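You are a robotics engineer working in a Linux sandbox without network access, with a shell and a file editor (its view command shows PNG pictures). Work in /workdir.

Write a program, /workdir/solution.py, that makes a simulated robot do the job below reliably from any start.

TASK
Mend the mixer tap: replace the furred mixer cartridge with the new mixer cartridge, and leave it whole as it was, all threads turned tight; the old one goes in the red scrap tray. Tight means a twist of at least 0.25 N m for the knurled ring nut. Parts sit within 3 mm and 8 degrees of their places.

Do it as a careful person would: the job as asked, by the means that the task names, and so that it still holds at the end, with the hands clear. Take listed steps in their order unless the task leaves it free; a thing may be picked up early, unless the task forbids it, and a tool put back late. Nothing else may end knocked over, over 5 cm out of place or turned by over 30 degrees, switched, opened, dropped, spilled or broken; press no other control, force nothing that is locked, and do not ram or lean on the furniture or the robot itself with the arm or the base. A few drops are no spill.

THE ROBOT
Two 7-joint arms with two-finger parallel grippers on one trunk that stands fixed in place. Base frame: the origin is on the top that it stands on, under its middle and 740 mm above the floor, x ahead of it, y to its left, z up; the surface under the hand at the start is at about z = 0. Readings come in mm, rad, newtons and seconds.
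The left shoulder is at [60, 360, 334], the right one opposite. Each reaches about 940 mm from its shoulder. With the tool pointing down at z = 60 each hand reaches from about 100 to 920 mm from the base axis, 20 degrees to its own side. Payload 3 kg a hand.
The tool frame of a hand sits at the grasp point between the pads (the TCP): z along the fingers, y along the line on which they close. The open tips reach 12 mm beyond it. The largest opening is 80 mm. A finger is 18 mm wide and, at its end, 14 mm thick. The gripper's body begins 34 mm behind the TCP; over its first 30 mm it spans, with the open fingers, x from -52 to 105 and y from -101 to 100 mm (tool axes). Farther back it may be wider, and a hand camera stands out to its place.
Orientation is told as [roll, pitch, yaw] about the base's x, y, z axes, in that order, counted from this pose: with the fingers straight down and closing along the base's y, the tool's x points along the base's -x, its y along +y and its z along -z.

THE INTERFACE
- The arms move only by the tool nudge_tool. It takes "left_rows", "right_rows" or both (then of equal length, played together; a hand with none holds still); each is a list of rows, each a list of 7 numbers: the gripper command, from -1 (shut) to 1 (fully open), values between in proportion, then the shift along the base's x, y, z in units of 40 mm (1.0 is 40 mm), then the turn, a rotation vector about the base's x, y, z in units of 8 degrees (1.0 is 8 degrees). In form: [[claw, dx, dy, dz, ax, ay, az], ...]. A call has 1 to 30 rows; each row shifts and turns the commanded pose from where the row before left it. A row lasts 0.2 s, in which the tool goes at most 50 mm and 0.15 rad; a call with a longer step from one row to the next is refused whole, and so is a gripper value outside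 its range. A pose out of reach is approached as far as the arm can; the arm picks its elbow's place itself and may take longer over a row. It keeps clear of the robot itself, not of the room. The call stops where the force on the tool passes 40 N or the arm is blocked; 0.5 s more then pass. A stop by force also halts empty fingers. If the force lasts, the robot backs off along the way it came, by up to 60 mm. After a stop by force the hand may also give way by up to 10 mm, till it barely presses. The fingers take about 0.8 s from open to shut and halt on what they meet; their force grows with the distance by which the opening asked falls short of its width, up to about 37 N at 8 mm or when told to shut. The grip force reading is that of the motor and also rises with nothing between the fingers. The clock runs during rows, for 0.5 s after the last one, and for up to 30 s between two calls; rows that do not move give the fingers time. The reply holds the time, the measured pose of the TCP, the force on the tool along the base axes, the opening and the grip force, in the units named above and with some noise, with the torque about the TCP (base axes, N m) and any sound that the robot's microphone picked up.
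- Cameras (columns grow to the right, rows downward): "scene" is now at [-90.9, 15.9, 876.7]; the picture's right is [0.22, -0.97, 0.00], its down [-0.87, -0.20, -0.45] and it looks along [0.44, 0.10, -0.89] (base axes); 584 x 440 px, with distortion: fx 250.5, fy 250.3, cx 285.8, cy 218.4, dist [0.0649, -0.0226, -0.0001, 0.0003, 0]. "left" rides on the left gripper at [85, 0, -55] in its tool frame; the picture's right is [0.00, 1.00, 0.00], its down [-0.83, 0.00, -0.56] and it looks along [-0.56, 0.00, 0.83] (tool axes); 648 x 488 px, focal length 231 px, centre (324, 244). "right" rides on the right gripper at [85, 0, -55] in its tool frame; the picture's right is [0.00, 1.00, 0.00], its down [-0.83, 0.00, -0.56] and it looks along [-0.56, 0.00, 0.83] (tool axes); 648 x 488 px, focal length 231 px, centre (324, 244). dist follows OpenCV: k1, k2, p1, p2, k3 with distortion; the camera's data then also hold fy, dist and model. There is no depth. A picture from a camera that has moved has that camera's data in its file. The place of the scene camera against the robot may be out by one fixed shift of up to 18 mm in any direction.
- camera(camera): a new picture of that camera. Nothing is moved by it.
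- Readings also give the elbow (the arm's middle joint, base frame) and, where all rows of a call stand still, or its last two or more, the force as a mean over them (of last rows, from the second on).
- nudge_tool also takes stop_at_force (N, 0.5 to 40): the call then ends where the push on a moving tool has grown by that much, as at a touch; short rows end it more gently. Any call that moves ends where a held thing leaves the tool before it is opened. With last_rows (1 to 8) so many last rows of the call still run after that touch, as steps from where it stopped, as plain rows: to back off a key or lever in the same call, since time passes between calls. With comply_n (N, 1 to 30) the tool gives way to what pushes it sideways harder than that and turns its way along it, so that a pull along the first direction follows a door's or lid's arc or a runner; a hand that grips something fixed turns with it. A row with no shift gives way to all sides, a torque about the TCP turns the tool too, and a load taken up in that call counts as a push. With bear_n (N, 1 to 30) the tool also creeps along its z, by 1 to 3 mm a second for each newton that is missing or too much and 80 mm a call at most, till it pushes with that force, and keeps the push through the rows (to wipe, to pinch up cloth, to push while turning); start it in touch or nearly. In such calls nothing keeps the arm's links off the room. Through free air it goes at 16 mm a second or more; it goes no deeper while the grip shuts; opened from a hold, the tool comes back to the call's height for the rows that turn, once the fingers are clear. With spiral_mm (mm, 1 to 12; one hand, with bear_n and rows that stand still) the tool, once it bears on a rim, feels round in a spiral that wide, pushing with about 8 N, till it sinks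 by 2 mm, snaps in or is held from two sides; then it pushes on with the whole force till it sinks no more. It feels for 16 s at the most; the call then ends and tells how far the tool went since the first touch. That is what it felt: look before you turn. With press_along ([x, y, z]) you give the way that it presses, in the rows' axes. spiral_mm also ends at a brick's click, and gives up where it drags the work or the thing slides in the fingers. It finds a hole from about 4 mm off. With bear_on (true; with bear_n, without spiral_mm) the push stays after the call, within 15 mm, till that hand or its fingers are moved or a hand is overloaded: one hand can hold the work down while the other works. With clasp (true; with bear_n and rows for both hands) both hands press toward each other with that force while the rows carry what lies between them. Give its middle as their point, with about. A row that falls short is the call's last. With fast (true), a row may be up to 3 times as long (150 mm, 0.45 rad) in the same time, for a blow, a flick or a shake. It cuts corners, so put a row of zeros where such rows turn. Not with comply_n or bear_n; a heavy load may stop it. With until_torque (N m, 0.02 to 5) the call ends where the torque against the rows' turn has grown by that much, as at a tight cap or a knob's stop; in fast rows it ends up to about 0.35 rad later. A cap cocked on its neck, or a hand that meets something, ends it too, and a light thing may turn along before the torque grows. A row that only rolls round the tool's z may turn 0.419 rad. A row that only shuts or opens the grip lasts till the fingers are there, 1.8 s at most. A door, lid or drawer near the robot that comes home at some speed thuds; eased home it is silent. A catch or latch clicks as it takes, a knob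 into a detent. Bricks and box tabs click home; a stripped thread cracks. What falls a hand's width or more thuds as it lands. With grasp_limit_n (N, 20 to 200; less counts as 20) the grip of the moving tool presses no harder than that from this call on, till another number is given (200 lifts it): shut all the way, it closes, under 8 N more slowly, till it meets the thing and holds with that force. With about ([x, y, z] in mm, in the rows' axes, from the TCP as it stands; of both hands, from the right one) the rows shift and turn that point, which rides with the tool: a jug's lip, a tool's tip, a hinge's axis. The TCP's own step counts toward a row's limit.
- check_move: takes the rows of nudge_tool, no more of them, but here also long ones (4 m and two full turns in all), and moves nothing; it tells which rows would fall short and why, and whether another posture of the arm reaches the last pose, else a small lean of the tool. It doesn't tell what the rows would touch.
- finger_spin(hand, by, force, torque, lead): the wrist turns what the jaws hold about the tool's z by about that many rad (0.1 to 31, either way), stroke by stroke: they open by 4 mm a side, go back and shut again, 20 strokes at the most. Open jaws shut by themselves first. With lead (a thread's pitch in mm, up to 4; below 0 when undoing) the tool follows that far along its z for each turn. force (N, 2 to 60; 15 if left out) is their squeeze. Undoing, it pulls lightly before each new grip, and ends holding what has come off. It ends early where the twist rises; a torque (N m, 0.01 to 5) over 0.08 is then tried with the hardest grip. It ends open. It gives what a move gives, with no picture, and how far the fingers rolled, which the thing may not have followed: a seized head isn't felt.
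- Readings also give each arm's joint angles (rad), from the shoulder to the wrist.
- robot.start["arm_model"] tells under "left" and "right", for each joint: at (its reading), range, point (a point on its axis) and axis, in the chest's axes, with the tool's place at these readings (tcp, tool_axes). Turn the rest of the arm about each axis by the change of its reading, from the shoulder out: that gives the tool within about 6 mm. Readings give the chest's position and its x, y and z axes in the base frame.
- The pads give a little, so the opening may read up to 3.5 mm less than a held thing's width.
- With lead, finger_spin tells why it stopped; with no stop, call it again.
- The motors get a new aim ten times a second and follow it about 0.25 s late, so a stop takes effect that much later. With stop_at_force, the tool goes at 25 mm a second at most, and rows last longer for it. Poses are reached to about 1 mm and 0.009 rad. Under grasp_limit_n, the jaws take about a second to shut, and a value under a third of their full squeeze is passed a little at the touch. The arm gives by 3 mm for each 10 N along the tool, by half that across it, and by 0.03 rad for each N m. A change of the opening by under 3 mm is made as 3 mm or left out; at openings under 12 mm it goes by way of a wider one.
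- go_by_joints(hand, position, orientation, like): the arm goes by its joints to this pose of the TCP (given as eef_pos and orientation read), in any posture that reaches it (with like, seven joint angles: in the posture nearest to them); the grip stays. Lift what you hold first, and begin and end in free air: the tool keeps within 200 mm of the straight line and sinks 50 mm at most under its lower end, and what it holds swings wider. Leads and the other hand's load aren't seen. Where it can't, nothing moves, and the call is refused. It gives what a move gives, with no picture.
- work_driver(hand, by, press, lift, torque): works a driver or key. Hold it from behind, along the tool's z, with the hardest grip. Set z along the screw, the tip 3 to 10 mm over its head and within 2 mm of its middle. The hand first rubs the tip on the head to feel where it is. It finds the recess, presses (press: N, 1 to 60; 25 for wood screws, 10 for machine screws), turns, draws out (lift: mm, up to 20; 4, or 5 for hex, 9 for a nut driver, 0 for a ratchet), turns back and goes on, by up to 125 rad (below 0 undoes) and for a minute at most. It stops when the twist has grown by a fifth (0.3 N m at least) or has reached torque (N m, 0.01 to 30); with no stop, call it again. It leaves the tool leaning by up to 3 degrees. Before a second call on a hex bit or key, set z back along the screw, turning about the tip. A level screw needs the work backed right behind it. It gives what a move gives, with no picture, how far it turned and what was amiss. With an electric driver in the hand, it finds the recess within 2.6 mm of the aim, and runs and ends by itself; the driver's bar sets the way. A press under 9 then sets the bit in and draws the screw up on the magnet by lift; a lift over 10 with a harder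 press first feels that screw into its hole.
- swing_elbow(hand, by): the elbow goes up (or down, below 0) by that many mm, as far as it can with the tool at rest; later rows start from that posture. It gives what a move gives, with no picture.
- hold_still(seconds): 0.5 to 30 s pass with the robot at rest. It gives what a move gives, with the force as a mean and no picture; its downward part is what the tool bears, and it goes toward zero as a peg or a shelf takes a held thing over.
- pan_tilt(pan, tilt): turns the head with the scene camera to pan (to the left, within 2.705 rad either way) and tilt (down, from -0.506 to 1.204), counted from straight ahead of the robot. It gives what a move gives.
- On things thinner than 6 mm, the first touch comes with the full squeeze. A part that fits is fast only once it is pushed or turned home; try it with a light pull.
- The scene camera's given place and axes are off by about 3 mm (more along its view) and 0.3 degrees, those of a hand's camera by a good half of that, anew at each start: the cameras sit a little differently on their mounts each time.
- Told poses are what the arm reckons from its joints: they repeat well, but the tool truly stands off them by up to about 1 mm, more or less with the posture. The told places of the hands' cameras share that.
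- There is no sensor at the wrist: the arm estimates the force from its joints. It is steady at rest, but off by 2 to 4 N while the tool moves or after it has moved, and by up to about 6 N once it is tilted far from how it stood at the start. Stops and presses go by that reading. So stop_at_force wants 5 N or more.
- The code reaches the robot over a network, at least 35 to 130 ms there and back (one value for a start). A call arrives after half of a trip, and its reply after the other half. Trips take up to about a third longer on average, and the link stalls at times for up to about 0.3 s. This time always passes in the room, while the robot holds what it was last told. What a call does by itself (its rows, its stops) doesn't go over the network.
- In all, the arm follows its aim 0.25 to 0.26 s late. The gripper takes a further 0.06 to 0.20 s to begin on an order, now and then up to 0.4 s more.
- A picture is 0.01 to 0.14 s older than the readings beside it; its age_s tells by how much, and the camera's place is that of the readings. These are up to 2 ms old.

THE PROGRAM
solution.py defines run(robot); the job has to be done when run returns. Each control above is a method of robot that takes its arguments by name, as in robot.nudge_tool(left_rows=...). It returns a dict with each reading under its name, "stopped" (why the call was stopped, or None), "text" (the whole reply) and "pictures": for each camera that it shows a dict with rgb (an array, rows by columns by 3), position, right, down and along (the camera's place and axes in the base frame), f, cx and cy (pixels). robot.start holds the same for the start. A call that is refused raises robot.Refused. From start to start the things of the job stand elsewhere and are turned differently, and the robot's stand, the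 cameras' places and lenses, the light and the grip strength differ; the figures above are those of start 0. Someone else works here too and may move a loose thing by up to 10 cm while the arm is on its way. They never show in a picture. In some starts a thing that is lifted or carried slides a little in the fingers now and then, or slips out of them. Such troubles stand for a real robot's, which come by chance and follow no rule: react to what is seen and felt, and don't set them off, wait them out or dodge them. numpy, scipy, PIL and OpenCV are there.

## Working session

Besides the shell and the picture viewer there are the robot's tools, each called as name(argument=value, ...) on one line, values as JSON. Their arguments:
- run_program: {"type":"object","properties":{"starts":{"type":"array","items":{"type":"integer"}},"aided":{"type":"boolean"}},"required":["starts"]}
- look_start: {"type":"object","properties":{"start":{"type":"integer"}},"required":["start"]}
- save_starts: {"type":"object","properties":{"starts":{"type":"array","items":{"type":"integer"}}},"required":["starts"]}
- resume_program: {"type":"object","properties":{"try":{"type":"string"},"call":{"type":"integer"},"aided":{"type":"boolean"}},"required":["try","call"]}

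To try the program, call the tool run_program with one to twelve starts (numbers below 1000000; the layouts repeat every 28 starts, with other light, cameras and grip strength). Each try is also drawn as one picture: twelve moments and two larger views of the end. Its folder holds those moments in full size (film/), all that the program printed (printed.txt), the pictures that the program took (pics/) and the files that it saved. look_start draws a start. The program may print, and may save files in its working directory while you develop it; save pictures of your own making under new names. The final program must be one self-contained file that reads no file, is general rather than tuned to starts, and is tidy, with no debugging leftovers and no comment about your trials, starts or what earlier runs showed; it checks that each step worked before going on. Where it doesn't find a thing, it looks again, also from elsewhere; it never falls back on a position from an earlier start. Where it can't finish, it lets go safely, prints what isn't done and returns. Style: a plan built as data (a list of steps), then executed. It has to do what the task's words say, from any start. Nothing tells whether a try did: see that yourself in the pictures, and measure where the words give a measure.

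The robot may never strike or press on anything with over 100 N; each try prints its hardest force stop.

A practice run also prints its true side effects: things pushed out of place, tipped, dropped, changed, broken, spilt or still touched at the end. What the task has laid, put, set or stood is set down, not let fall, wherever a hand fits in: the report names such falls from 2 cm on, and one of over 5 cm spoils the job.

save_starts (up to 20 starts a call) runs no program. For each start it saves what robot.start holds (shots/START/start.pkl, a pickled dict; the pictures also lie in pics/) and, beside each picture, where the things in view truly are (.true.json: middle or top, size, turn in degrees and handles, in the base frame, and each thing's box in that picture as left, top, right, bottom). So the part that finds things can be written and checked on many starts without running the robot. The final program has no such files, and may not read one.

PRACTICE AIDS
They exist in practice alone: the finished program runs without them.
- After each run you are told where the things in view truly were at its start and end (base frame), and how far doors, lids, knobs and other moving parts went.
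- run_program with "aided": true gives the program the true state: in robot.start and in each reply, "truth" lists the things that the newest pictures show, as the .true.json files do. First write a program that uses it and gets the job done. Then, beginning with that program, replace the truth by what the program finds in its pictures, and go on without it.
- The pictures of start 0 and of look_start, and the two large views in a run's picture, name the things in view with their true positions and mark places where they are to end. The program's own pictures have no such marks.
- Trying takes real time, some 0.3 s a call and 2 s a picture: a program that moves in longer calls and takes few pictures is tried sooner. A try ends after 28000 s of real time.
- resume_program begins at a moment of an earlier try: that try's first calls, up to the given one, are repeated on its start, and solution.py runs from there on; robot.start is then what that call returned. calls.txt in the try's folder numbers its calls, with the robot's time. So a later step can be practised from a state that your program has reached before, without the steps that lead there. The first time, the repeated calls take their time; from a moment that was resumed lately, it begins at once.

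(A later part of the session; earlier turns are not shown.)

View /workdir/m0.png

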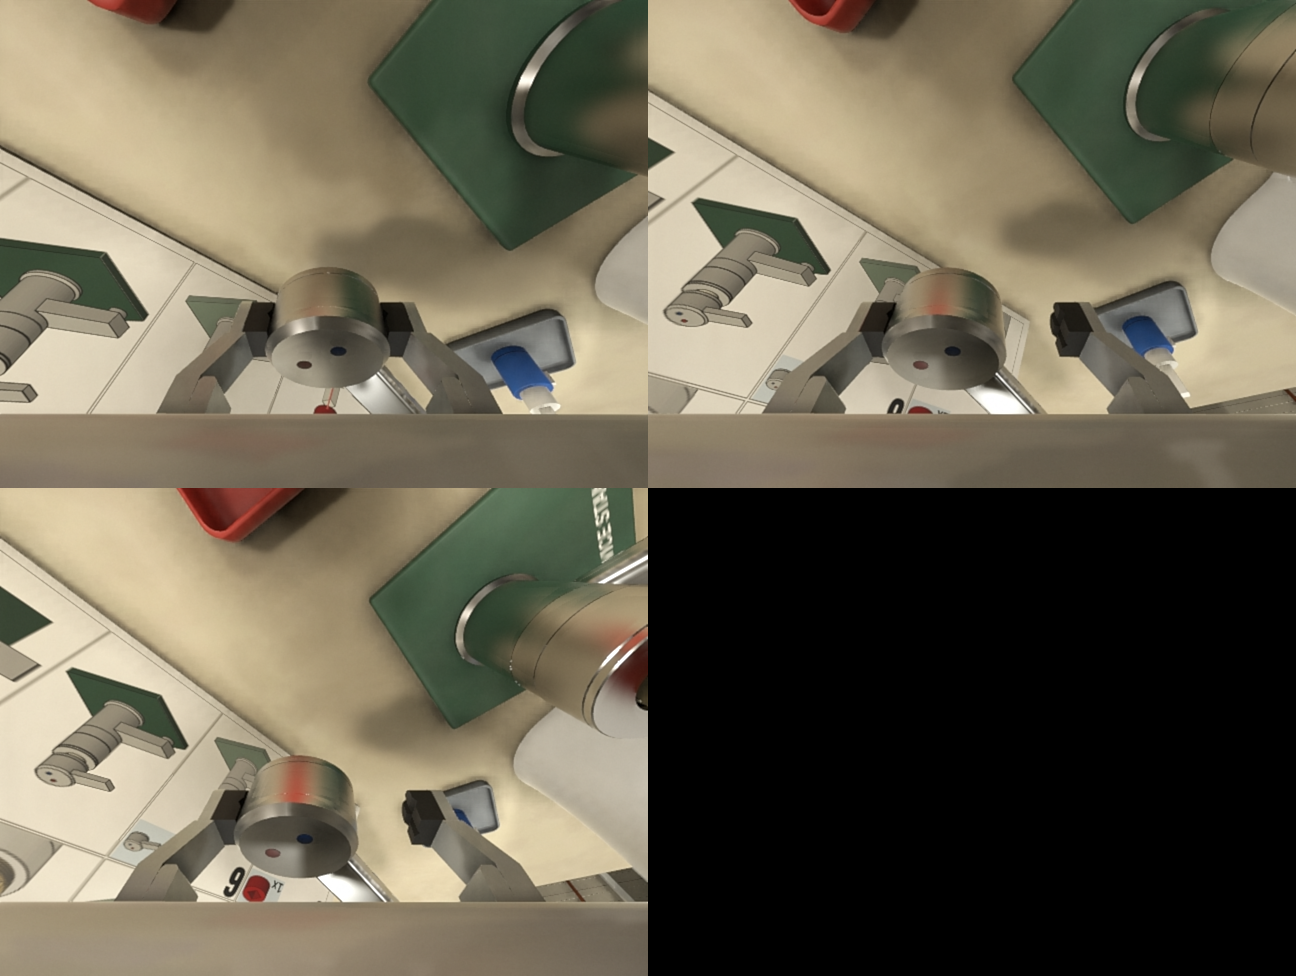

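```bash
cd /workdir; awk '/take the lever off/{f=1} f{print} /FAILED/{exit}' runs/040_start61/log.txt | grep -v "^      fit.*q0.[012]" | cut -c1-200 | tail -36; grep -n "heard" runs/040_start61/log.txt | cut -c1-250; sed -n '46,60p' runs/040_start61/calls.txt | cut -c1-220; cat dev/x_cling.py dev/x.sh
```

```text
      fit [132.8 174.4 0.0 h-169.8 t0.0] -> [133.0 174.3 0.0 h-169.8 t0.0] q0.74 
      fit [135.8 175.7 0.0 h-175.1 t0.0] -> [133.0 174.3 0.0 h-169.8 t0.0] q0.74 
    sight [133.0 174.3 0.0 h-169.8 t0.0] moved 0.3  0.7s
#31 nudge r g72 d[  0.    0.  -28.1] r[0. 0. 0.] n8 stop_at_force=9 -> t59.2 p[132.6 174.4 187.1] o[  0.11  -0.17 152.06] F[0.3 0.6 0.1] M0.08 w72.0  
#32 PIC right 
      fit [133.0 174.3 0.0 h-169.8 t0.0] -> [132.9 174.4 0.0 h-169.8 t0.0] q0.74 
    sight [132.9 174.4 0.0 h-169.8 t0.0] moved 0.2  0.1s
#33 nudge r g72 d[ 0.21  0.03 -0.06] r[ 0.01 -0.12  0.08] n1  -> t60.1 p[132.6 174.4 187.4] o[  0.11  -0.17 152.06] F[0.3 0.7 0.1] M0.08 w72.0  
#34 nudge r g72 d[ 0.21  0.03 -0.24] r[ 0.01 -0.12  0.08] n1  -> t60.9 p[133.3 174.5 187.4] o[ -0.23   0.29 152.12] F[ 0.1  1.2 -0.4] M0.0 w72.0  
#35 nudge r g72 d[-0.21 -0.03 -0.24] r[-0.04  0.22  0.04] n1  -> t61.7 p[133.3 174.5 187.2] o[ -0.11   0.29 152.12] F[ 0.   1.2 -0.5] M-0.01 w72.0  
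#36 nudge r g72 d[-0.21 -0.03 -0.12] r[0.02 0.18 0.04] n1  -> t62.5 p[132.9 174.8 186.8] o[  0.11  -0.17 152.58] F[-0.1  0.1  0. ] M-0.04 w72.0  
#37 nudge r g72 d[  0.    0.  -37.8] r[0. 0. 0.] n10 stop_at_force=9 -> t65.0 p[133.2 174.8 148.7] o[  0.11  -0.17 152.58] F[0.8 0.5 0.1] M0.15 w72.0  
#38 nudge r g0 d[0. 0. 0.] r[0. 0. 0.] n1  -> t66.7 p[132.5 174.4 148.7] o[  0.11  -0.17 152.58] F[1.  0.3 0.5] M0.11 w47.3  
#39 nudge r g0 d[ 0.   0.  40.3] r[0. 0. 0.] n11  -> t69.5 p[132.4 174.2 189.3] o[  0.11  -0.17 152.58] F[ 0.9  1.3 -2.8] M-0.17 w47.3  
#40 nudge r g0 d[ 0.   0.  25.7] r[0. 0. 0.] n2  -> t70.4 p[133.1 174.7 214.6] o[  0.11  -0.17 152.58] F[ 0.2  0.5 -2.1] M-0.1 w47.3  
>> park
#41 nudge r g0 d[147.15  -4.42   0.  ] r[   0.      0.   -100.19] n13  -> t75.5 p[279.9 170.4 214.4] o[ 0.11  0.11 52.48] F[ 0.1 -0.6 -1. ] M0.07 w47.3  
#42 nudge r g0 d[   0.     0.  -127.9] r[0. 0. 0.] n7  -> t77.5 p[279.7 171.1  86.5] o[ 0.11  0.   52.08] F[ 0.9 -1.1 -1.6] M-0.08 w47.3  
    get_to True right side -128 lean 0 merit 15 at [280.0 170.0 0.0 h0.0 t0.0] 0.7s
#44 PIC right 
      fit [279.4 170.8 69.8 h89.7 t0.2] -> [278.8 169.6 70.8 h89.8 t1.6] q0.81 
      fit [279.4 170.8 69.8 h85.7 t0.2] -> [278.9 169.6 70.8 h83.9 t1.5] q0.63 
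      fit [279.4 170.8 69.8 h93.7 t0.2] -> [278.8 169.6 70.8 h89.8 t1.6] q0.81 
      fit [279.4 170.8 65.8 h85.7 t0.2] -> [281.4 171.5 68.7 h89.1 t4.5] q0.35 
    sight_held in hand [ 1.69 -0.22 15.74]  2.7s
>> set_down
#45 nudge r g0 d[  0.46   0.15 -40.73] r[ 0.24 -1.52  0.11] n3  -> t81.7 p[280.  170.5  45.5] o[-1.09 -1.09 52.08] F[ 0.8 -0.8 -2.3] M-0.03 w47.5  
#46 nudge r g0 d[  0.     0.   -36.73] r[0. 0. 0.] n10 stop_at_force=7.0 -> t84.4 p[280.5 170.7  15.5] o[-1.09 -1.09 52.08] F[ 0.5 -0.4 -1.2] M-0.06 w47.5  STOP stopped in row 10 (right hand): the for
#47 nudge r g0 d[ 0.    0.   -6.73] r[0. 0. 0.] n2 stop_at_force=7.0 -> t85.5 p[280.5 171.   15.5] o[-1.09 -1.09 52.08] F[ 0.3 -0.5  0.1] M-0.11 w47.5  STOP stopped in row 2 (right hand): the force on
#48 nudge r g72 d[0. 0. 0.] r[0. 0. 0.] n1  -> t86.8 p[280.4 170.9  15.4] o[-1.09 -0.97 52.08] F[ 0.1 -0.5 -0.5] M-0.11 w71.4  
#49 nudge r g66 d[0. 0. 0.] r[0. 0. 0.] n1  -> t87.8 p[280.3 170.9  15.6] o[-1.03 -1.09 52.43] F[ 0.3 -0.8 -0.8] M-0.13 w65.4  
#50 nudge r g72 d[0. 0. 0.] r[0. 0. 0.] n1  -> t88.8 p[280.2 171.   15.5] o[-1.09 -1.09 52.43] F[ 0.1 -0.2 -1. ] M-0.15 w71.4  
#51 nudge r g72 d[  0.     0.   110.27] r[0. 0. 0.] n6  -> t90.5 p[279.8 170.4 124.9] o[-1.03 -1.09 52.43] F[ 0.9 -0.2 -3.2] M-0.07 w71.4  
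#52 PIC right 
      search [300.0 193.8 0.0 h63.8 t0.0] s0.71
FAILED Failure('the lever is not to be seen') ['lay_aside:1902', 'park:1556', 'sight:1249']
871:#168 nudge r g0 d[ 0.   0.  39.4] r[0. 0. 0.] n10  -> t337.1 p[132.6 174.2 161.1] o[ 0.23 -0.06 70.19] F[ 0.4  0.  -2.3] M-0.2 w54.7  heard: pop 
1393:#506 nudge r g0 d[-0.15 -0.49 -0.96] r[0. 0. 0.] n1  -> t882.1 p[132.9 174.4 121.5] o[-0.17 -0.69 70.3 ] F[ 1.  -4.4 17.8] M0.07 w54.7  heard: snap 
46 84.4 s nudge_tool
47 85.5 s nudge_tool
48 86.8 s nudge_tool
49 87.8 s nudge_tool
50 88.8 s nudge_tool
51 90.5 s nudge_tool
52 90.6 s camera
53 93.8 s nudge_tool
54 93.9 s check_move
55 93.9 s camera
56 100.4 s go_by_joints
57 100.5 s check_move
58 100.5 s camera
59 104.8 s go_by_joints
60 104.9 s check_move

import base64, zlib
def run(robot):
    job = Job(_Robot(robot)); job.__dict__.update(_pickle.loads(zlib.decompress(base64.b64decode("eJztXQ9wFNUZv5AEBE2DyN+q5ahFsAwQKlZbcS65G4USReOI0GonuZBLLhqSmFxEsBQLaqGetYVTarUDrR0R6Qy0g7Ua2kuHmRZHO6ajFlpQzkFLFCSZoQozKNf39t1m/7339u1m93aTfL+ZT+LtZu+3b3/7ve9973svDxU9+cndAQlrUzOTo1paY82NzQ0p/D9FTbH6RGph+R3keLK4rbEhjj+o+m89RkdyRDQhnVmYiLamkhObO1a2rp5TvaKlLTZnZUdTojHa1hZdnUpeVN0WW9HS3J5o61iRSG1JJYulM1PJUc115JQtqcrAI6lIQW3qx6nbUzMrCyqLKoseTcUvTBbXJVa3xvAvjai/LrVpIzlemCxYkFqyZMniLIL0n8pAIlW7KfLQDZNP7++afir9YsED8/d0vBMK5PDdlVuPT/hOU3nu87R8nnz8odWxwLXfbigP6JCV0BvSf05HXyiFaCTHtK9oi7YGE/jW4mPiJfjm4qXaW5uEyH628ZIHg4s/Cs1ed+/ee5451v8lt0y/+uXNj8TLc5+n5fPk4/tmzfpeZndlF4uEJbIlzbFVwRXRtkRbY11DjMuXdX2J7z+ay1k8Nv7y1f8VfnmV7rj+vLGM4zq+o5pi0fqmWILLdP/4l579y/ne9DMtKy/75ic/73/Mz29++q7X1vywPPd5SD5PPn7xNR0fjRrfZMLUDHLLtjTVCbbsgpwcX9DJdmlOtjtzsl1gUbbSP+nbxVq2sLmD36ruslwuxnJke7ytpaPOO6KhZWJEi9qwJ/WuPavFaBY3xe6PtXF5FknnZ9I7b17es+aPJ0J7r3x+V/3RGfukj7tWlec+Txfnzit7ZFfDnnOnOgnZqq6u1ZWp5b+YsmDclxYvOPLCuevl7+fz0/LsSI6MtksedW0qfkv8tvZkUTzWVJdakhwZR+8ZvoOi5KjG5up4tJkvjjl/qP9V8+hTobaHfve1MSfeSb8Sm/b5iAO/DQXufm5cw7f+FfrGyZ4jt2TeSW899N74+rGn0kf+/cn4O999CrX+lWWls1rTD/7nxrqO1h2hy0/O2Xhj8drQh+M2PD7/TG/6T7fuLds2s0ys1cdg8tWrGusScdSjLiQ9arIw2riSy/0nO198YMf6nnTksvd7Ht/8Qfrz8MJ/bqtuCV2748PQtehJtHz86JfWos8nv/pxsnN9T6hiemLpVUvvCW346c/W37SuquvRnSP3HF6TSE+ueeneG8Z9Zd+MncHXPsz2pg+/gXDzPDHuI1c2trfH6lLfT6EfWzqaE+1SFFDcviLWLNaBrDv/9u9PvJTuTL498f5rPnil86lrTsysXz2h/+tlIZdvrt7yxenH9gWevfqN+z79apd8fPL7T1QV70wt6O+dXyxYWvDrEiH68UI7XRzrik6fJzEs4jGcdsfsez9H97x1+d/e+/SVu0I3Fp5cWXbnovQXc+5cM/uxvvRz787+qO3lu9JHNyyrwueVdD28temexa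EbZv215+ldn6XbD/cu3BZdFPq04fKHj1YvTl+RefDP59F5s45c/+amdSdNmMov4yjpwUsimBmfF78uHorfFEte0NTRUN0eizWnNiVHJ6K1TbHqREsrRRLJyqfQ7YxPjuiYpw7qfkAL6sIX3C7WegAAAAAAAAAAAAAAAAAAAAAAAAAAAF6gYKDwJSlXaDnAynlaTpBynJYzpBym5RQpn7JykpZzpByk5SQpx2g5S8opWk6zcoSW46ScoOUCqYHTcoWUT1kNkJZLpAZGyzVSA6LlIiv7tNwkZZuWu6Rs0nKblD1a7rOyQSsPpKyzygcpy7TyQ8oqrXyxskQrb6Qs0cojKwu08slKnFZeWQnTAlbCtPJMSpBW3lkJ0co/KxFaHrASoOUFK3NanrAypeUNKzNawEqclles+LQ8Y8Wl5R0rHi0PWXFoecmKTctTVkxawApYAStgBayAFbACVsAKWAErYAWsgBWwAlbAClgBK2AFrIAVsBqqrHw6ZQIAAAAAAZCddWujbbSNRvt3layfr+wqGZ9M21MyuAgcMgAAAAAAAAAAAAAAAAAAAAAAAAAAAAAAAAAAAAAAAAAAAAAAAAAAAAAAAAAAAAAAAAAAAAAAAAAAAAAAAAAAAAAAAAAAAAAAAAAAAAAAAAAAAAAAAAAAAAAAAAAAMLgRrHDXBgsHgLPA7b7dJbOiK685AJyF/Ez7HDY7uvKSA8BZyM80UxHOlIbR/ztgA9GVE99vhwPAWeB2r6lY37UbWbaiIjMDPZNFAzAndGX/+9d3zQ2T9yMDuvIctOfaasOc1JX176/I3BrG7wV+P/B7gt8X0JWXYD3XpAVzQ1f5+n6AO9A+1/LMwvCGroZwbfcGZFvRc9puYm7qiv/dtd3bQFe+hTZ2xzHK+q5lyNahfmULsh3oWe1lWD50Rf/u2u5dku6x/vF7gN8H0JWfYIzdSayyKjyt74lwsO85ZC+j53Wg38ozf5c+w8fwOfhc+/GNiK4OaKwi0ynpHese65+8BxCz+w9izzbY91Y4m90vaaois0vqh1jPVkxbYppe3/U6sv3o+9LIOtHPux3SNMBdiOlK1lQg8AL69xn0LJ+Q+iGsK6UvmmnBb5j3wdg3yVrCfR/+DOuZxH4QW/kb5rrSawofq8gQPWEtYJ+Bf89anMMfM5AYSqslojdFz6Arv0KsL6JpCv2epAXsZ0hO1WrOm61noiO6ljA3vZ7p/SDoK/+Q270m9yzYfRHuh3A8RdOU3O/hZ2p9jo6tK6xpoi+6lmh61sZ22yHO8gTkmao1hTVC64tIbLNN8hk0TWmfJaumIFhhNLqflHWENcbTkl7P+GflM9GxA8A5aJ+pWlNYM1g7pN/ZJmkK93/GXJFeUzUU3QR1utJqjuYnafEaW0taPauvZ21cChgY2H2fWlO4/yHjvV2a/s9+PkH+brnP0/oXWdP42qz+jaUlrZ61/g+0lQ8Ec23L7vvUmsI+itX/DSz/menXE7kO0bRaT8Z4jacl9Xdr8xZiPhVgHcZYRv1caX2frCl5/Mfr/6zP17B1rY3/afEaS0vG79DW/fBiQNCVPSgxjfpZqv2Evu+TNeVc/6fnQ++H2WM5q77FmBOjjVmhb7QD/fMzxjIk53Nrf6ysj6uc6/9Y/LR+xbnck1FXtNgf5hGtgtXfGOt1aX5LHgc61//xeKpjIady5drrKvk4ZUwAuXmroMdR9Jyl0Yep81YDm0+2xlXh55SutL6QPSYAXRnBzjPSczjbDcbLs+enVkCfe3DqOWv7Qv6YAHSlRZCrE7GcJT3fjfvC/NQKuK0r1vslMrYcbjDG5Pp+TbzPMsa4cl+Yb1056w/1fSzt/RK9jp0x6WBEkBmTq2MH8bo6Woy7Lg+60j5758doas3a1au+Txj6usLtpc4p24sd2H2hu7oyxoLOx3DKO2Oft9qfDx9dBbi1IaJ+Wx/jKrUq7sTtRk3hd8P5+nT19wxUV8PRX9mNHYzX0+vKnTyDtu+VcxzurKdRxwx2+8HhFV85F+uydSVeF2Plu4y5JZyTda+/HWhfOFyg1oETz4DXD4rU8Ylq2tj/yeME9/JkTsXuw8Fn5U9X5nXH1tdz0epznF0DqH7+2lyDvWsOlxjLXV3p53N46yTEYi62puQ5SWfXLCs60PpGO/Viau5DfUzolq5o8zlkDpq2rku8FpmvKaW/daov1Maf+vo+8/ZSeKu1Cbqycz1jLK3d+8O4DlV07YSZpsh1rayHN4t3tP5Xqdcw84N0PSnaHE66cmqcw/NZ8rrjXZp1xqJrvVi1qeo6Qn1NDrseS3nuihmPG/O8LD9ovK5eT+QaQ32Nvrbd3JpPY++TsDtsbW0qvcaLVUPPzpcZ/R+97p1Vo8G/JktPMm936oT8BMWvuDNfp/QftL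X0eO8NkbX0amPVpOJr8PccovtAxf8Z1w+yasrMrqn+Pa2elgnk74YCnI6tWNe2t/eHvJZUuz8jWWeKz5HXZWD/F6DskabPl9F8oN6P8I4rNbDW/KryHqwyiSXV/elghnas4+x7I6Yr2l5Fcn2pvPZdbaQ+cEvOH7HPUxvPB6r9n9lx2T9a8avqY+prOZMb9iu08bVbdSU8XQUCRyRt4b3V9PsH0fwQic3M/RrLz/HOJbmJVdTfk/0jT1Oybli+TO/7BpYb9jO08bWbNeH0PWVeR3YUte2xcLT7YFi93xnep4r0j8pejfq9Qnj+gheXifgmti7ZfaBWN7S1YMZYzV5ueDDAjRhLJM/QidrzTUlTNd2n0bHj4d/sOYz+PYh09ZZ0DOsO+zSsNdZaaVZ8w4t3xGIpti5FdEMbK7Lq/8Vzw4MJ+c+LkvFaWtJPbfdxpKtzSFNnkPWi9j0hfYb1hn0ZOSdtaYzHXytE26OBfg4vvjfXDS23xW4X89ywPkfmZ7jRD/J8lbKnDPFBByUdoe9G/WBhpOpQQQT/jHVWnjkjaQv7LbN9ZVnrg9h5Kn6uSkSXPN2w31F224jNx+tzt36FPm53f96Z+J1OKZbC/R72UVhPVYculKwiMzoy9mxhJNh3WvJXJAYT3SuZZzUUvel/j3YOW5ds3ahNf5zts3jz8cb9b/ysLa0G3K/r0/uq41L/h31VtLsE6WpCJBC4CNkIZH3SWJGMGZ3Y252lN5FzzHRp9TvYsSdtPp62Zt/f+9loNeBMroGtK3V+QeurRiNdXYy0NNFFXQ0UIpoRvQ59rCznefX7Qqv3F+TPy9f4RF96DTjxrMR0RTSDtTMip6WJPteVkzCLFeTcsD5HR4u9aPGi1/rS3p8z+7DY19XYs5OQlQwgvjLjJWL5AK8vlPdJ0c49mM3L02N8r2IwfXxltm+U9Wta0dW0vinISpEVo/j9DGq3Y8jMx4NiPosWU/NibDfBj9+1+/vKcw/8Pe6NMb76GeYbRn/MHt+K6IsdO9Dy7NgnYd9EfNSkyLyeS5FdjGxUpLb7nJTH4uevrPSF6nulWb77U378rvxtjLTpvDwtxtf2k/mG0beYa582BlHGTLw9ZfR5dpyjCiLfFEQ+Koh8VUXmcmSXSLkGnMciua2Dmny7/RiLFks6FVPagfg7aDYvr4/xjf1kvmHUFV/7/Bwka30ML89ehnxTGfJRZchXVR2aKuUaSC6rIILHi2Rux4kclvYZGmNfL+J/85iBaIo9L0+L8Y3zn/kG/b5Y2jebMxHZu12fZ8e+qRz5qHLkq6Ld05BNknJZOKeFc1uiMZZZzl3vR+m/5x9dqfdmlbVFm5eXdcYeQ7b6RldivlVsH0jtHqOsPPsEyVfdd+AKZFOkXJZ4jCU2R6jWPN/Pedf+vH1/sb8iNR/KvLyis06KvtR1afkGT1dmvpVfi8JvG22enfioaUhTM4RiLDs1DVrN+yX3pbQ/f32R9p2U5+Xl+g+avrT1a97dF61/5/tWdu2cukZY78vlupjyjJJnxz4K+6qqQ1dxYyza32sSrcFSau78lFMNMuNSsxhCqf84TtGXvn7Nm/ti6YrvW42mrRHeltOAoqnz2aPhqX29qN2yUrxenimN3HYI+6qpkq+Kds+ixli47bCfk/9er2gtPK0WlB/ve9H+xnG06JiHvHdGfenr17y5L/54RKQ2OKCqESZ/B07O6XXmtKBo6nz2XLj0LM4tlKAx4AQpXr/t0PRITfdspK3ZmhgL+zPs14h/O2a5Fl6veX6877XfspajkX2+XF/Eql8j+Wcv7sc8N86rDVYbed4kl0d89us5P3NMo6ls9sJI6dlLIlP7LkXaugJpZxbS1tWRH3XNzfmtqZIfw/6M+LVs7vePWqqFD2jW57D2j/dDfyg/C/N8Fi1GJfGEsX4N553JnIYX9yKiK5pvNRo+hs/B5+LfIX75eO7dymo0dT47Bf07DWnrqsjcnnmRQGC+ZNhvYf+F/Rj2Z9iv4d/DmiR9qFgtvNrM1qr6Q1f858EfU4/O1RmR+jX8LuJ8M57LIPNk/rkP/Vye0bcaTV4Dgc8lsWWv9E5hf03utUSjqfPZGeiev24wrDVyfIp0PtFisWW/pe6XB8ffm2fnHejxu7F+DecCcZ4Zz2Hg+TEy9+rtfZjNEWt9q9HwMXwO9sPYH+N3SfbTpE+bIPV96LtMDZ+n15TVOEs/jvB/nQ097yBWb6uMrfHcBZ4Xw3OupPbIu/sQrT1QfKvRSH1LseSbsD/GfpmM6+SaPXHj9YGi40La2r/BoCt2/G7us+jt6c19WK9pyY/xYnaRPBYtT+v/ftAYv1vxWfS29OI+rOoqf2aWYzDLu+vnldRrqfwZt8vg1dCwfRa7Lb3iL6qr/JtZTlR0na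j67z37o5aBB3s+i92OXvAX1ZU3JjKHI7ZOdK6mLsP7WgYzWPNZ/Hb0iruZrrw1kTlns/XFAe7f+/FqHocHUZ+VFmhDL7ib6cofJlYjo/c76vujrXH2m5b04PksMrcj1n5e8Wbpyl8mVtNH05Xa/Oyj9GDP7Sg1SCJt5wVvlq78aWI1yOr7o9lgAr/2T8y85azoyu/m17ymG2Dn4MXbyzvOyrvA35/MPza8dKUf21prK284K/Vk7Dpef9pw0ZVxbGvNvOCs37NpsNlQ15UM/djWinnJdzDbcNKVHfOK71CwoQ5oGwAAAAAAAAAAAAAAAAAAAAAAAAAAAAAAAAB4gydLcz+kEqnaZFE82lyXihd1zPk/Bg7vVA==")))); _S['job'] = job
    job.scene = None, dict(job.at); job.clutter = [block((0, 0, 0), (2000, 2000, CLUTTER_HEIGHT))]; job.released = 'lever'
    job.get_clear(); job.retake(); print(job.held, job.astray)
    print(job.attempt(*PLAN[2]), job.attempt(*PLAN[3]))
#!/bin/sh
# usage: x.sh script.py : library + logging + a dev run()
cd /workdir; cat src/*.py dev/z_debug.py $1 > solution.py; python3 -m py_compile solution.py
```

```bash
cd /workdir && ls && wc -l src/*.py && cat build.sh && cat src/e_fitter.py
```

```text
__pycache__
build.sh
data
dev
m0.png
m1.png
pics
runs
shots
solution.py
src
start0
summ.py
   368 src/a_geometry.py
   188 src/b1_things.py
   244 src/b2_vision.py
   317 src/c_rig.py
   208 src/d_bench.py
   313 src/e_fitter.py
   203 src/f_rescue.py
   224 src/g_job.py
  2065 total
#!/bin/sh
cd /workdir; cat src/*.py > solution.py; [ "$1" = final ] || cat dev/z_debug.py >> solution.py
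python3 -m py_compile solution.py && wc -l solution.py


# ------------------------------------------------------------------------------- handling

HOVER = 215.0  # the tool's height over the tap
RISE, LIFT = 110.0, 70.0  # how far the tool goes straight up from the table, empty and laden
LEANS = (0, -15, 15, -30, 30, -45, 45)


def grasps(name, leans=LEANS):
    """The ways to take a part from above, as options for a stance."""
    part = THINGS[name]
    holds = [(part.grip_height, side, 0) for side in part.sides]
    if 'cartridge' in name and any(leans):
        holds += [(part.waist[0], side, -20) for side in range(15, 360, 30)]
    return [(hand, grasp(height + abs(lean) / 10, side * DEG, lean * DEG), bonus - abs(lean))
            for hand in HANDS for height, side, bonus in holds for lean in leans]


def open_width(name):
    return min(80.0, THINGS[name].waist[1] + 24)


def symmetries(name):
    """The turns that leave a part as it is, as spots; best is to put it back as it was."""
    count = {'nut': 6, 'shroud': 6, 'ring': 4}.get(name, 1)
    return [(pose(heading=2 * np.pi * k / count), -25 * (k > 0)) for k in range(count)]


def at_spots(spots, hand, hold):
    """Options for a stance that bring a part, held so, to one of several spots (pose, bonus)."""
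    return [(hand, spot @ hold, bonus) for spot, bonus in spots]


def on_tap(place):
    return bool(place[2, 3] > 70)


def heights_of(name, place):
    return carry(place, THINGS[name].edges[:, 0])[:, 2]


def middle_of(name, place):
    return carry(place, np.array([0, 0, THINGS[name].top / 2]))


def grounded(name, place):
    """A part's pose shifted so that it touches the table, with its middle over the origin."""
    return pose(*-middle_of(name, place)[:2], -heights_of(name, place).min()) @ place


def overturned(name):
    return pose(z=THINGS[name].top) @ twisted((0, 0, 0, np.pi, 0, 0))


class Fitter(Bench):
    """Taking parts and putting them down or on."""

    def __init__(self, robot):
        super().__init__(robot)
        self.hand = None  # the hand that works on the tap

    def seat(self, name):
        """Where a part belongs; a square hole has play enough to meet a turned stem halfway."""
        place = self.at['tap'] @ pose(z=THINGS[name].seat)
        if name in ON_STEM:
            place = turned(place, difference(place, self.at[self.mounted[0]])[5] / 2)
        return place

    def tap_stances(self, place, options, opening=80.0, keep=5):
        options = [option for option in options if option[0] == (self.hand or option[0])]
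        rise = HOVER - (place @ options[0][1])[2, 3] if options else 0
        return self.stances(place, options, rise, ('tap', *self.mounted), opening, keep)

    def part_stances(self, name, place, options, keep=5):
        """Stances for a part at a place on the table or on the tap."""
        if on_tap(place):
            return self.tap_stances(place, options, open_width(name), keep)
        return self.stances(place, options, RISE, (name,), open_width(name), keep)

    def hover(self, name, place, stances):
        """Get over a thing and measure it, again if it has been moved.

        `place` and `stances` are functions, since both change with the thing's pose.
        """
        for _ in range(4):
            stance = self.approach(stances(), place())
            view = self.look(stance.hand)
            if self.held:
                self.sight_held(view)
            if self.sight(name, [view]) < 20:
                return stance, view
        raise Failure(f'the {name} does not stay in place')

    def line_up(self, hand, name, target, clear):
        """Bring the tool exactly over a target (a function), after a last look at a thing."""
        self.move(hand, raised(target(), max(clear, self.tool(hand)[2, 3] - target()[2, 3])))
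        if self.feel(hand, target()[2, 3] + clear, 9) > 3:
            raise Failure(f'something is in the way over the {name}')
        view = self.look(hand)
        if self.held:
            self.sight_held(view)
        if self.sight(name, [view], 0) > 6:
            raise Failure(f'the {name} has been moved')
        self.move(hand, raised(target(), clear), 0.4)

    def rise(self, hand, height):
        self.move(hand, raised(self.tool(hand), max(0, height - self.tool(hand)[2, 3])), 4)

    def shut_on(self, hand, name):
        part = THINGS[name]
        self.grip(hand, 0)
        if all(abs(self.width(hand) - width) > 2.5 for width in (part.width, part.waist[1])):
            raise Failure(f'the fingers have missed the {name}')

    def hold(self, hand, name, place):
        """Note that the fingers have a part; they centre it, and square a cartridge's stem up."""
        self.held, self.holder, self.held_width = name, hand, self.width(hand)
        self.in_hand = np.linalg.inv(self.tool(hand)) @ place
        self.in_hand[1, 3] -= carry(self.in_hand, np.array([0, 0, THINGS[name].waist[0]]))[1]
        if self.held_width < 15:
            self.in_hand = self.in_hand @ pose(heading=wrap(
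                np.arctan2(self.in_hand[1, 1], self.in_hand[1, 0]), np.pi / 2))
        self.at.pop(name, None)
        if name in self.mounted:
            self.mounted.remove(name)

    def let_go(self, place):
        name, self.held = self.held, None
        self.at[name] = place
        if on_tap(place):
            self.mounted.append(name)
        self.grip(self.holder, open_width(name))

    def pick_up(self, name, options):
        """Come down on a part, grip it and draw it straight up."""
        def stances():
            return self.part_stances(name, self.at[name], options) or self.stances(
                self.at[name], options, RISE, (name,), open_width(name), margin=NARROW_MARGIN)

        guide = 'tap' if name in self.mounted else name
        stance, _ = self.hover(guide, lambda: self.at[name], stances)
        hand, low = stance.hand, self.aim[2, 3]
        self.opening[hand] = open_width(name)
        self.line_up(hand, guide, lambda: self.at[name] @ stance.hold,
                     heights_of(name, self.at[name]).max() - low + 20)
        if self.feel(hand, low, 9) > (8 if name in self.astray else 2.5):
            raise Failure(f'the fingers do not get down beside the {name}')
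        self.shut_on(hand, name)
        self.hold(hand, name, self.at[name])
        away = low + (40 if guide == 'tap' else 15)
        if all(self.step(hand, (0, 0, away - self.tool(hand)[2, 3]), 4) for _ in range(2)):
            self.let_go(self.tool(hand) @ self.in_hand)
            raise Failure(f'the {name} does not come away')
        self.rise(hand, HOVER if guide == 'tap' else low + LIFT)

    def carried_to(self, spots):
        """Options for a stance that bring the held part to one of several spots."""
        return at_spots(spots, self.holder, np.linalg.inv(self.in_hand))

    def set_down(self, place):
        """Lower the held part, with the hand over its place, till it stands; let go and rise."""
        hand, target = self.holder, place @ np.linalg.inv(self.in_hand)
        self.move(hand, raised(target, 30))
        early = self.feel(hand, target[2, 3] - 7) - 7
        if not -6 < early < (7 if stands(place) and self.held not in self.astray else 16):
            raise Failure(f'the {self.held} does not come to stand where it should')
        self.let_go(place)
        for twitch in (-6, 6):  # frees a part that clings to a pad
            self.grip(hand, self.opening[hand] + twitch)
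        self.rise(hand, target[2, 3] + RISE)

    def attitude(self):
        """How the held part can be put down: on the end that is away from the hand.

        Where the hand would then lie too low, the part is tilted and left to tip on to that end.
        """
        place = end = overturned(self.held) if self.in_hand[2, 2] > 0.1 else np.eye(4)
        axis = unit(np.arctan2(*(end[:2, :3] @ self.in_hand[2, :3])[::-1]) + np.pi / 2)
        balls = np.vstack([LINK_BALLS[-1], (0, 0, -TOOL, 105)])
        for tilt in np.arange(8, 90, 4) * DEG:
            centres = carry(place @ np.linalg.inv(self.in_hand), balls[:, :3])
            if (centres[:, 2] - balls[:, 3]).min() > 9:
                break
            place = raised(grounded(self.held, twisted((0, 0, 0, *tilt * axis)) @ end), 4)
        return place

    def free_spots(self, also):
        """Places on the bare table for the held part, best first, each with its stance."""
        name, points = self.held, CELLS[::2, ::2].reshape(-1, 3)
        trays = placed(self.at['scrap tray'], [column(45, 85)])
        trays += placed(self.spares_tray, [block((0, 0, 0), (0, 0, 15), 90)])
        gap = block_gap(self.blocks() + trays, points[:, None] + (0, 0, 15), np.zeros(1))
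        room = np.minimum(self.cells(self.bare, points), gap)
        cost = (np.linalg.norm(points - self.at['tap'][:3, 3], axis=1) / 12 - np.minimum(room, 75)
                + np.maximum(0, 260 - points[:, 0]) / 4)
        balls, tried, found = np.array(THINGS[name].balls), room < 45, []
        turns = [pose(heading=n * 30 * DEG) @ self.attitude() for n in range(12)]
        for k in np.argsort(cost):
            while found and found[-1][0] < cost[k] - 25:
                yield found.pop()[1:]
            if tried[k] or cost[k] > 30:
                continue
            tried |= np.linalg.norm(points - points[k], axis=1) < 45
            place = pose(*points[k])
            spots = [(spot, 0) for spot in turns if (
                self.cells(self.bare, carry(place @ spot, balls[:, :3])) > balls[:, 3] + 15).all()]
            options = self.carried_to(spots)
            for stance in self.stances(place, options, LIFT, (), open_width(name), 3):
                if also(place @ stance.hold @ self.in_hand):
                    total = cost[k] - stance.merit + 15 * (not self.straight_way(stance))
                    found = sorted(found + [(total, place, stance)], key=lambda item: -item[0])
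                    break

    def park(self, also=lambda place: True):
        """Stand the held part on a bare spot of the table."""
        name, hand = self.held, self.holder
        for spot, stance in islice(self.free_spots(also), 6):
            if not self.get_to(stance, spot):
                continue
            place, view = self.aim @ self.in_hand, self.look(hand)
            self.sight_held(view)
            around = carry(spot, np.concatenate([circle(r, 0, 2 * r) for r in range(3, 42, 3)]))
            seen = view.in_sight(around, placed(self.tool(hand), [
                block(ball[:3], (0, 0, 0), ball[3]) for ball in self.load(hand)]))
            if np.mean(seen & (np.abs(view.has('edges', around)) > 0.9)) < 0.03:
                self.set_down(place)
                self.astray.pop(name, None)
                if not stands(place):
                    self.astray[name] = place
                return self.sight(name, [self.look(hand)], 20)
        raise Failure(f'there is no room on the table for the {name}')

    def fitting_grasps(self, name, goal, spots, leans):
        """The ways to take a part with which it can go to one of several spots at its goal."""
        return [(hand, hold, bonus + stance.merit / 2) for hand, hold, bonus in grasps(name, leans)
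                for stance in self.part_stances(name, goal, at_spots(spots, hand, hold), 1)]

    def fetch(self, name, goal, spots):
        """Get a part into a hold in which it can go to its goal, by way of the table if need be."""
        for _ in range(4):
            if self.held and self.part_stances(name, goal, self.carried_to(spots), 1):
                return
            fitting = self.fitting_grasps(name, goal, spots, LEANS[:1])
            if not fitting or not self.held and 'cartridge' in name and not any(
                    way.merit > 0 for way in self.part_stances(name, self.at[name], fitting, 1)):
                fitting += self.fitting_grasps(name, goal, spots, LEANS[1:5])
            if self.held:
                self.park(lambda place: self.part_stances(name, place, fitting, 1))
            direct = self.part_stances(name, self.at[name], fitting, 1)
            self.pick_up(name, fitting if direct else grasps(name))
        raise Failure(f'no arm can bring the {name} where it belongs')

    def press(self, hand, force):
        """Push down till the force is reached, giving way to what pushes sideways."""
        for _ in range(25):
            felt = self.force(hand)
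            if felt[2] >= force:
                return
            down = np.clip((force - felt[2]) / 5, 0.6, 1.5)
            self.step(hand, (*np.clip(0.1 * felt[:2], -0.8, 0.8), -down))

    def height_held(self):
        return (self.tool(self.holder) @ self.in_hand)[2, 3]

    def wriggle(self, hand):
        """Turn a part that rests on a rim to and fro, till it sinks."""
        self.press(hand, 7)
        resting = self.height_held()
        for turn in [2] * 4 + [-4] * 2 + [-2] * 4 + [4] * 2:
            self.step(hand, (0, 0, 0, 0, 0, turn * DEG))
            if self.height_held() < resting - 0.8:
                return

    def spiral(self, hand):
        """Let a part that rests on a rim feel round for the way in."""
        self.step(hand, np.zeros(3), bear_n=9, spiral_mm=3)

    def put_on(self, name, home):
        """Bring the held part over the tap, lower it on and push it down to a height."""
        part, hand, spots = THINGS[name], self.holder, symmetries(name)
        stance, view = self.hover('tap', lambda: self.seat(name), lambda: self.part_stances(
            name, self.seat(name), self.carried_to(spots)))
        self.in_hand = max((self.in_hand @ spot.T for spot, _ in spots),
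                           key=lambda in_hand: np.trace(stance.hold @ in_hand))
        if name in ON_STEM:
            self.sight_stem(view)
        self.line_up(hand, 'tap', lambda: self.seat(name) @ np.linalg.inv(self.in_hand),
                     part.mouth - part.seat + 5)
        bottom = self.tool(hand)[2, 3] - self.height_held() + home - 3
        self.feel(hand, bottom)
        for coax in (self.wriggle, self.spiral, self.wriggle):
            if self.height_held() > home + 4:
                coax(hand)
                self.feel(hand, bottom)
        if self.height_held() < home + 6:
            askew = difference(self.tool(hand) @ self.in_hand, self.seat(name))[5]
            if part.period and abs(askew) > DEG:
                self.step(hand, (0, 0, 0, 0, 0, askew))
            self.press(hand, part.push)
        if self.height_held() > home + 3:
            raise Failure(f'the {name} does not go on')

    def sits(self, name, home):
        """Look whether a part sits on the tap at its height, and the lever over the spout."""
        self.rise(self.hand, HOVER - 25)
        view = self.look(self.hand)
        self.sight('tap', [view], 0)
        starts = [raised(self.at[name], up) for up in (0, 6, 12)]
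        seen, quality = best_fit([view], THINGS[name].edges, starts, (0.4, 0.4, 4, 0, 0, 0.1))
        self.rise(self.hand, HOVER)
        straight = name != 'lever' or abs(difference(seen, self.at['tap'])[5]) < 4.5 * DEG
        return quality > LEAST_FIT and abs(seen[2, 3] - home) < 3.5 and straight
```

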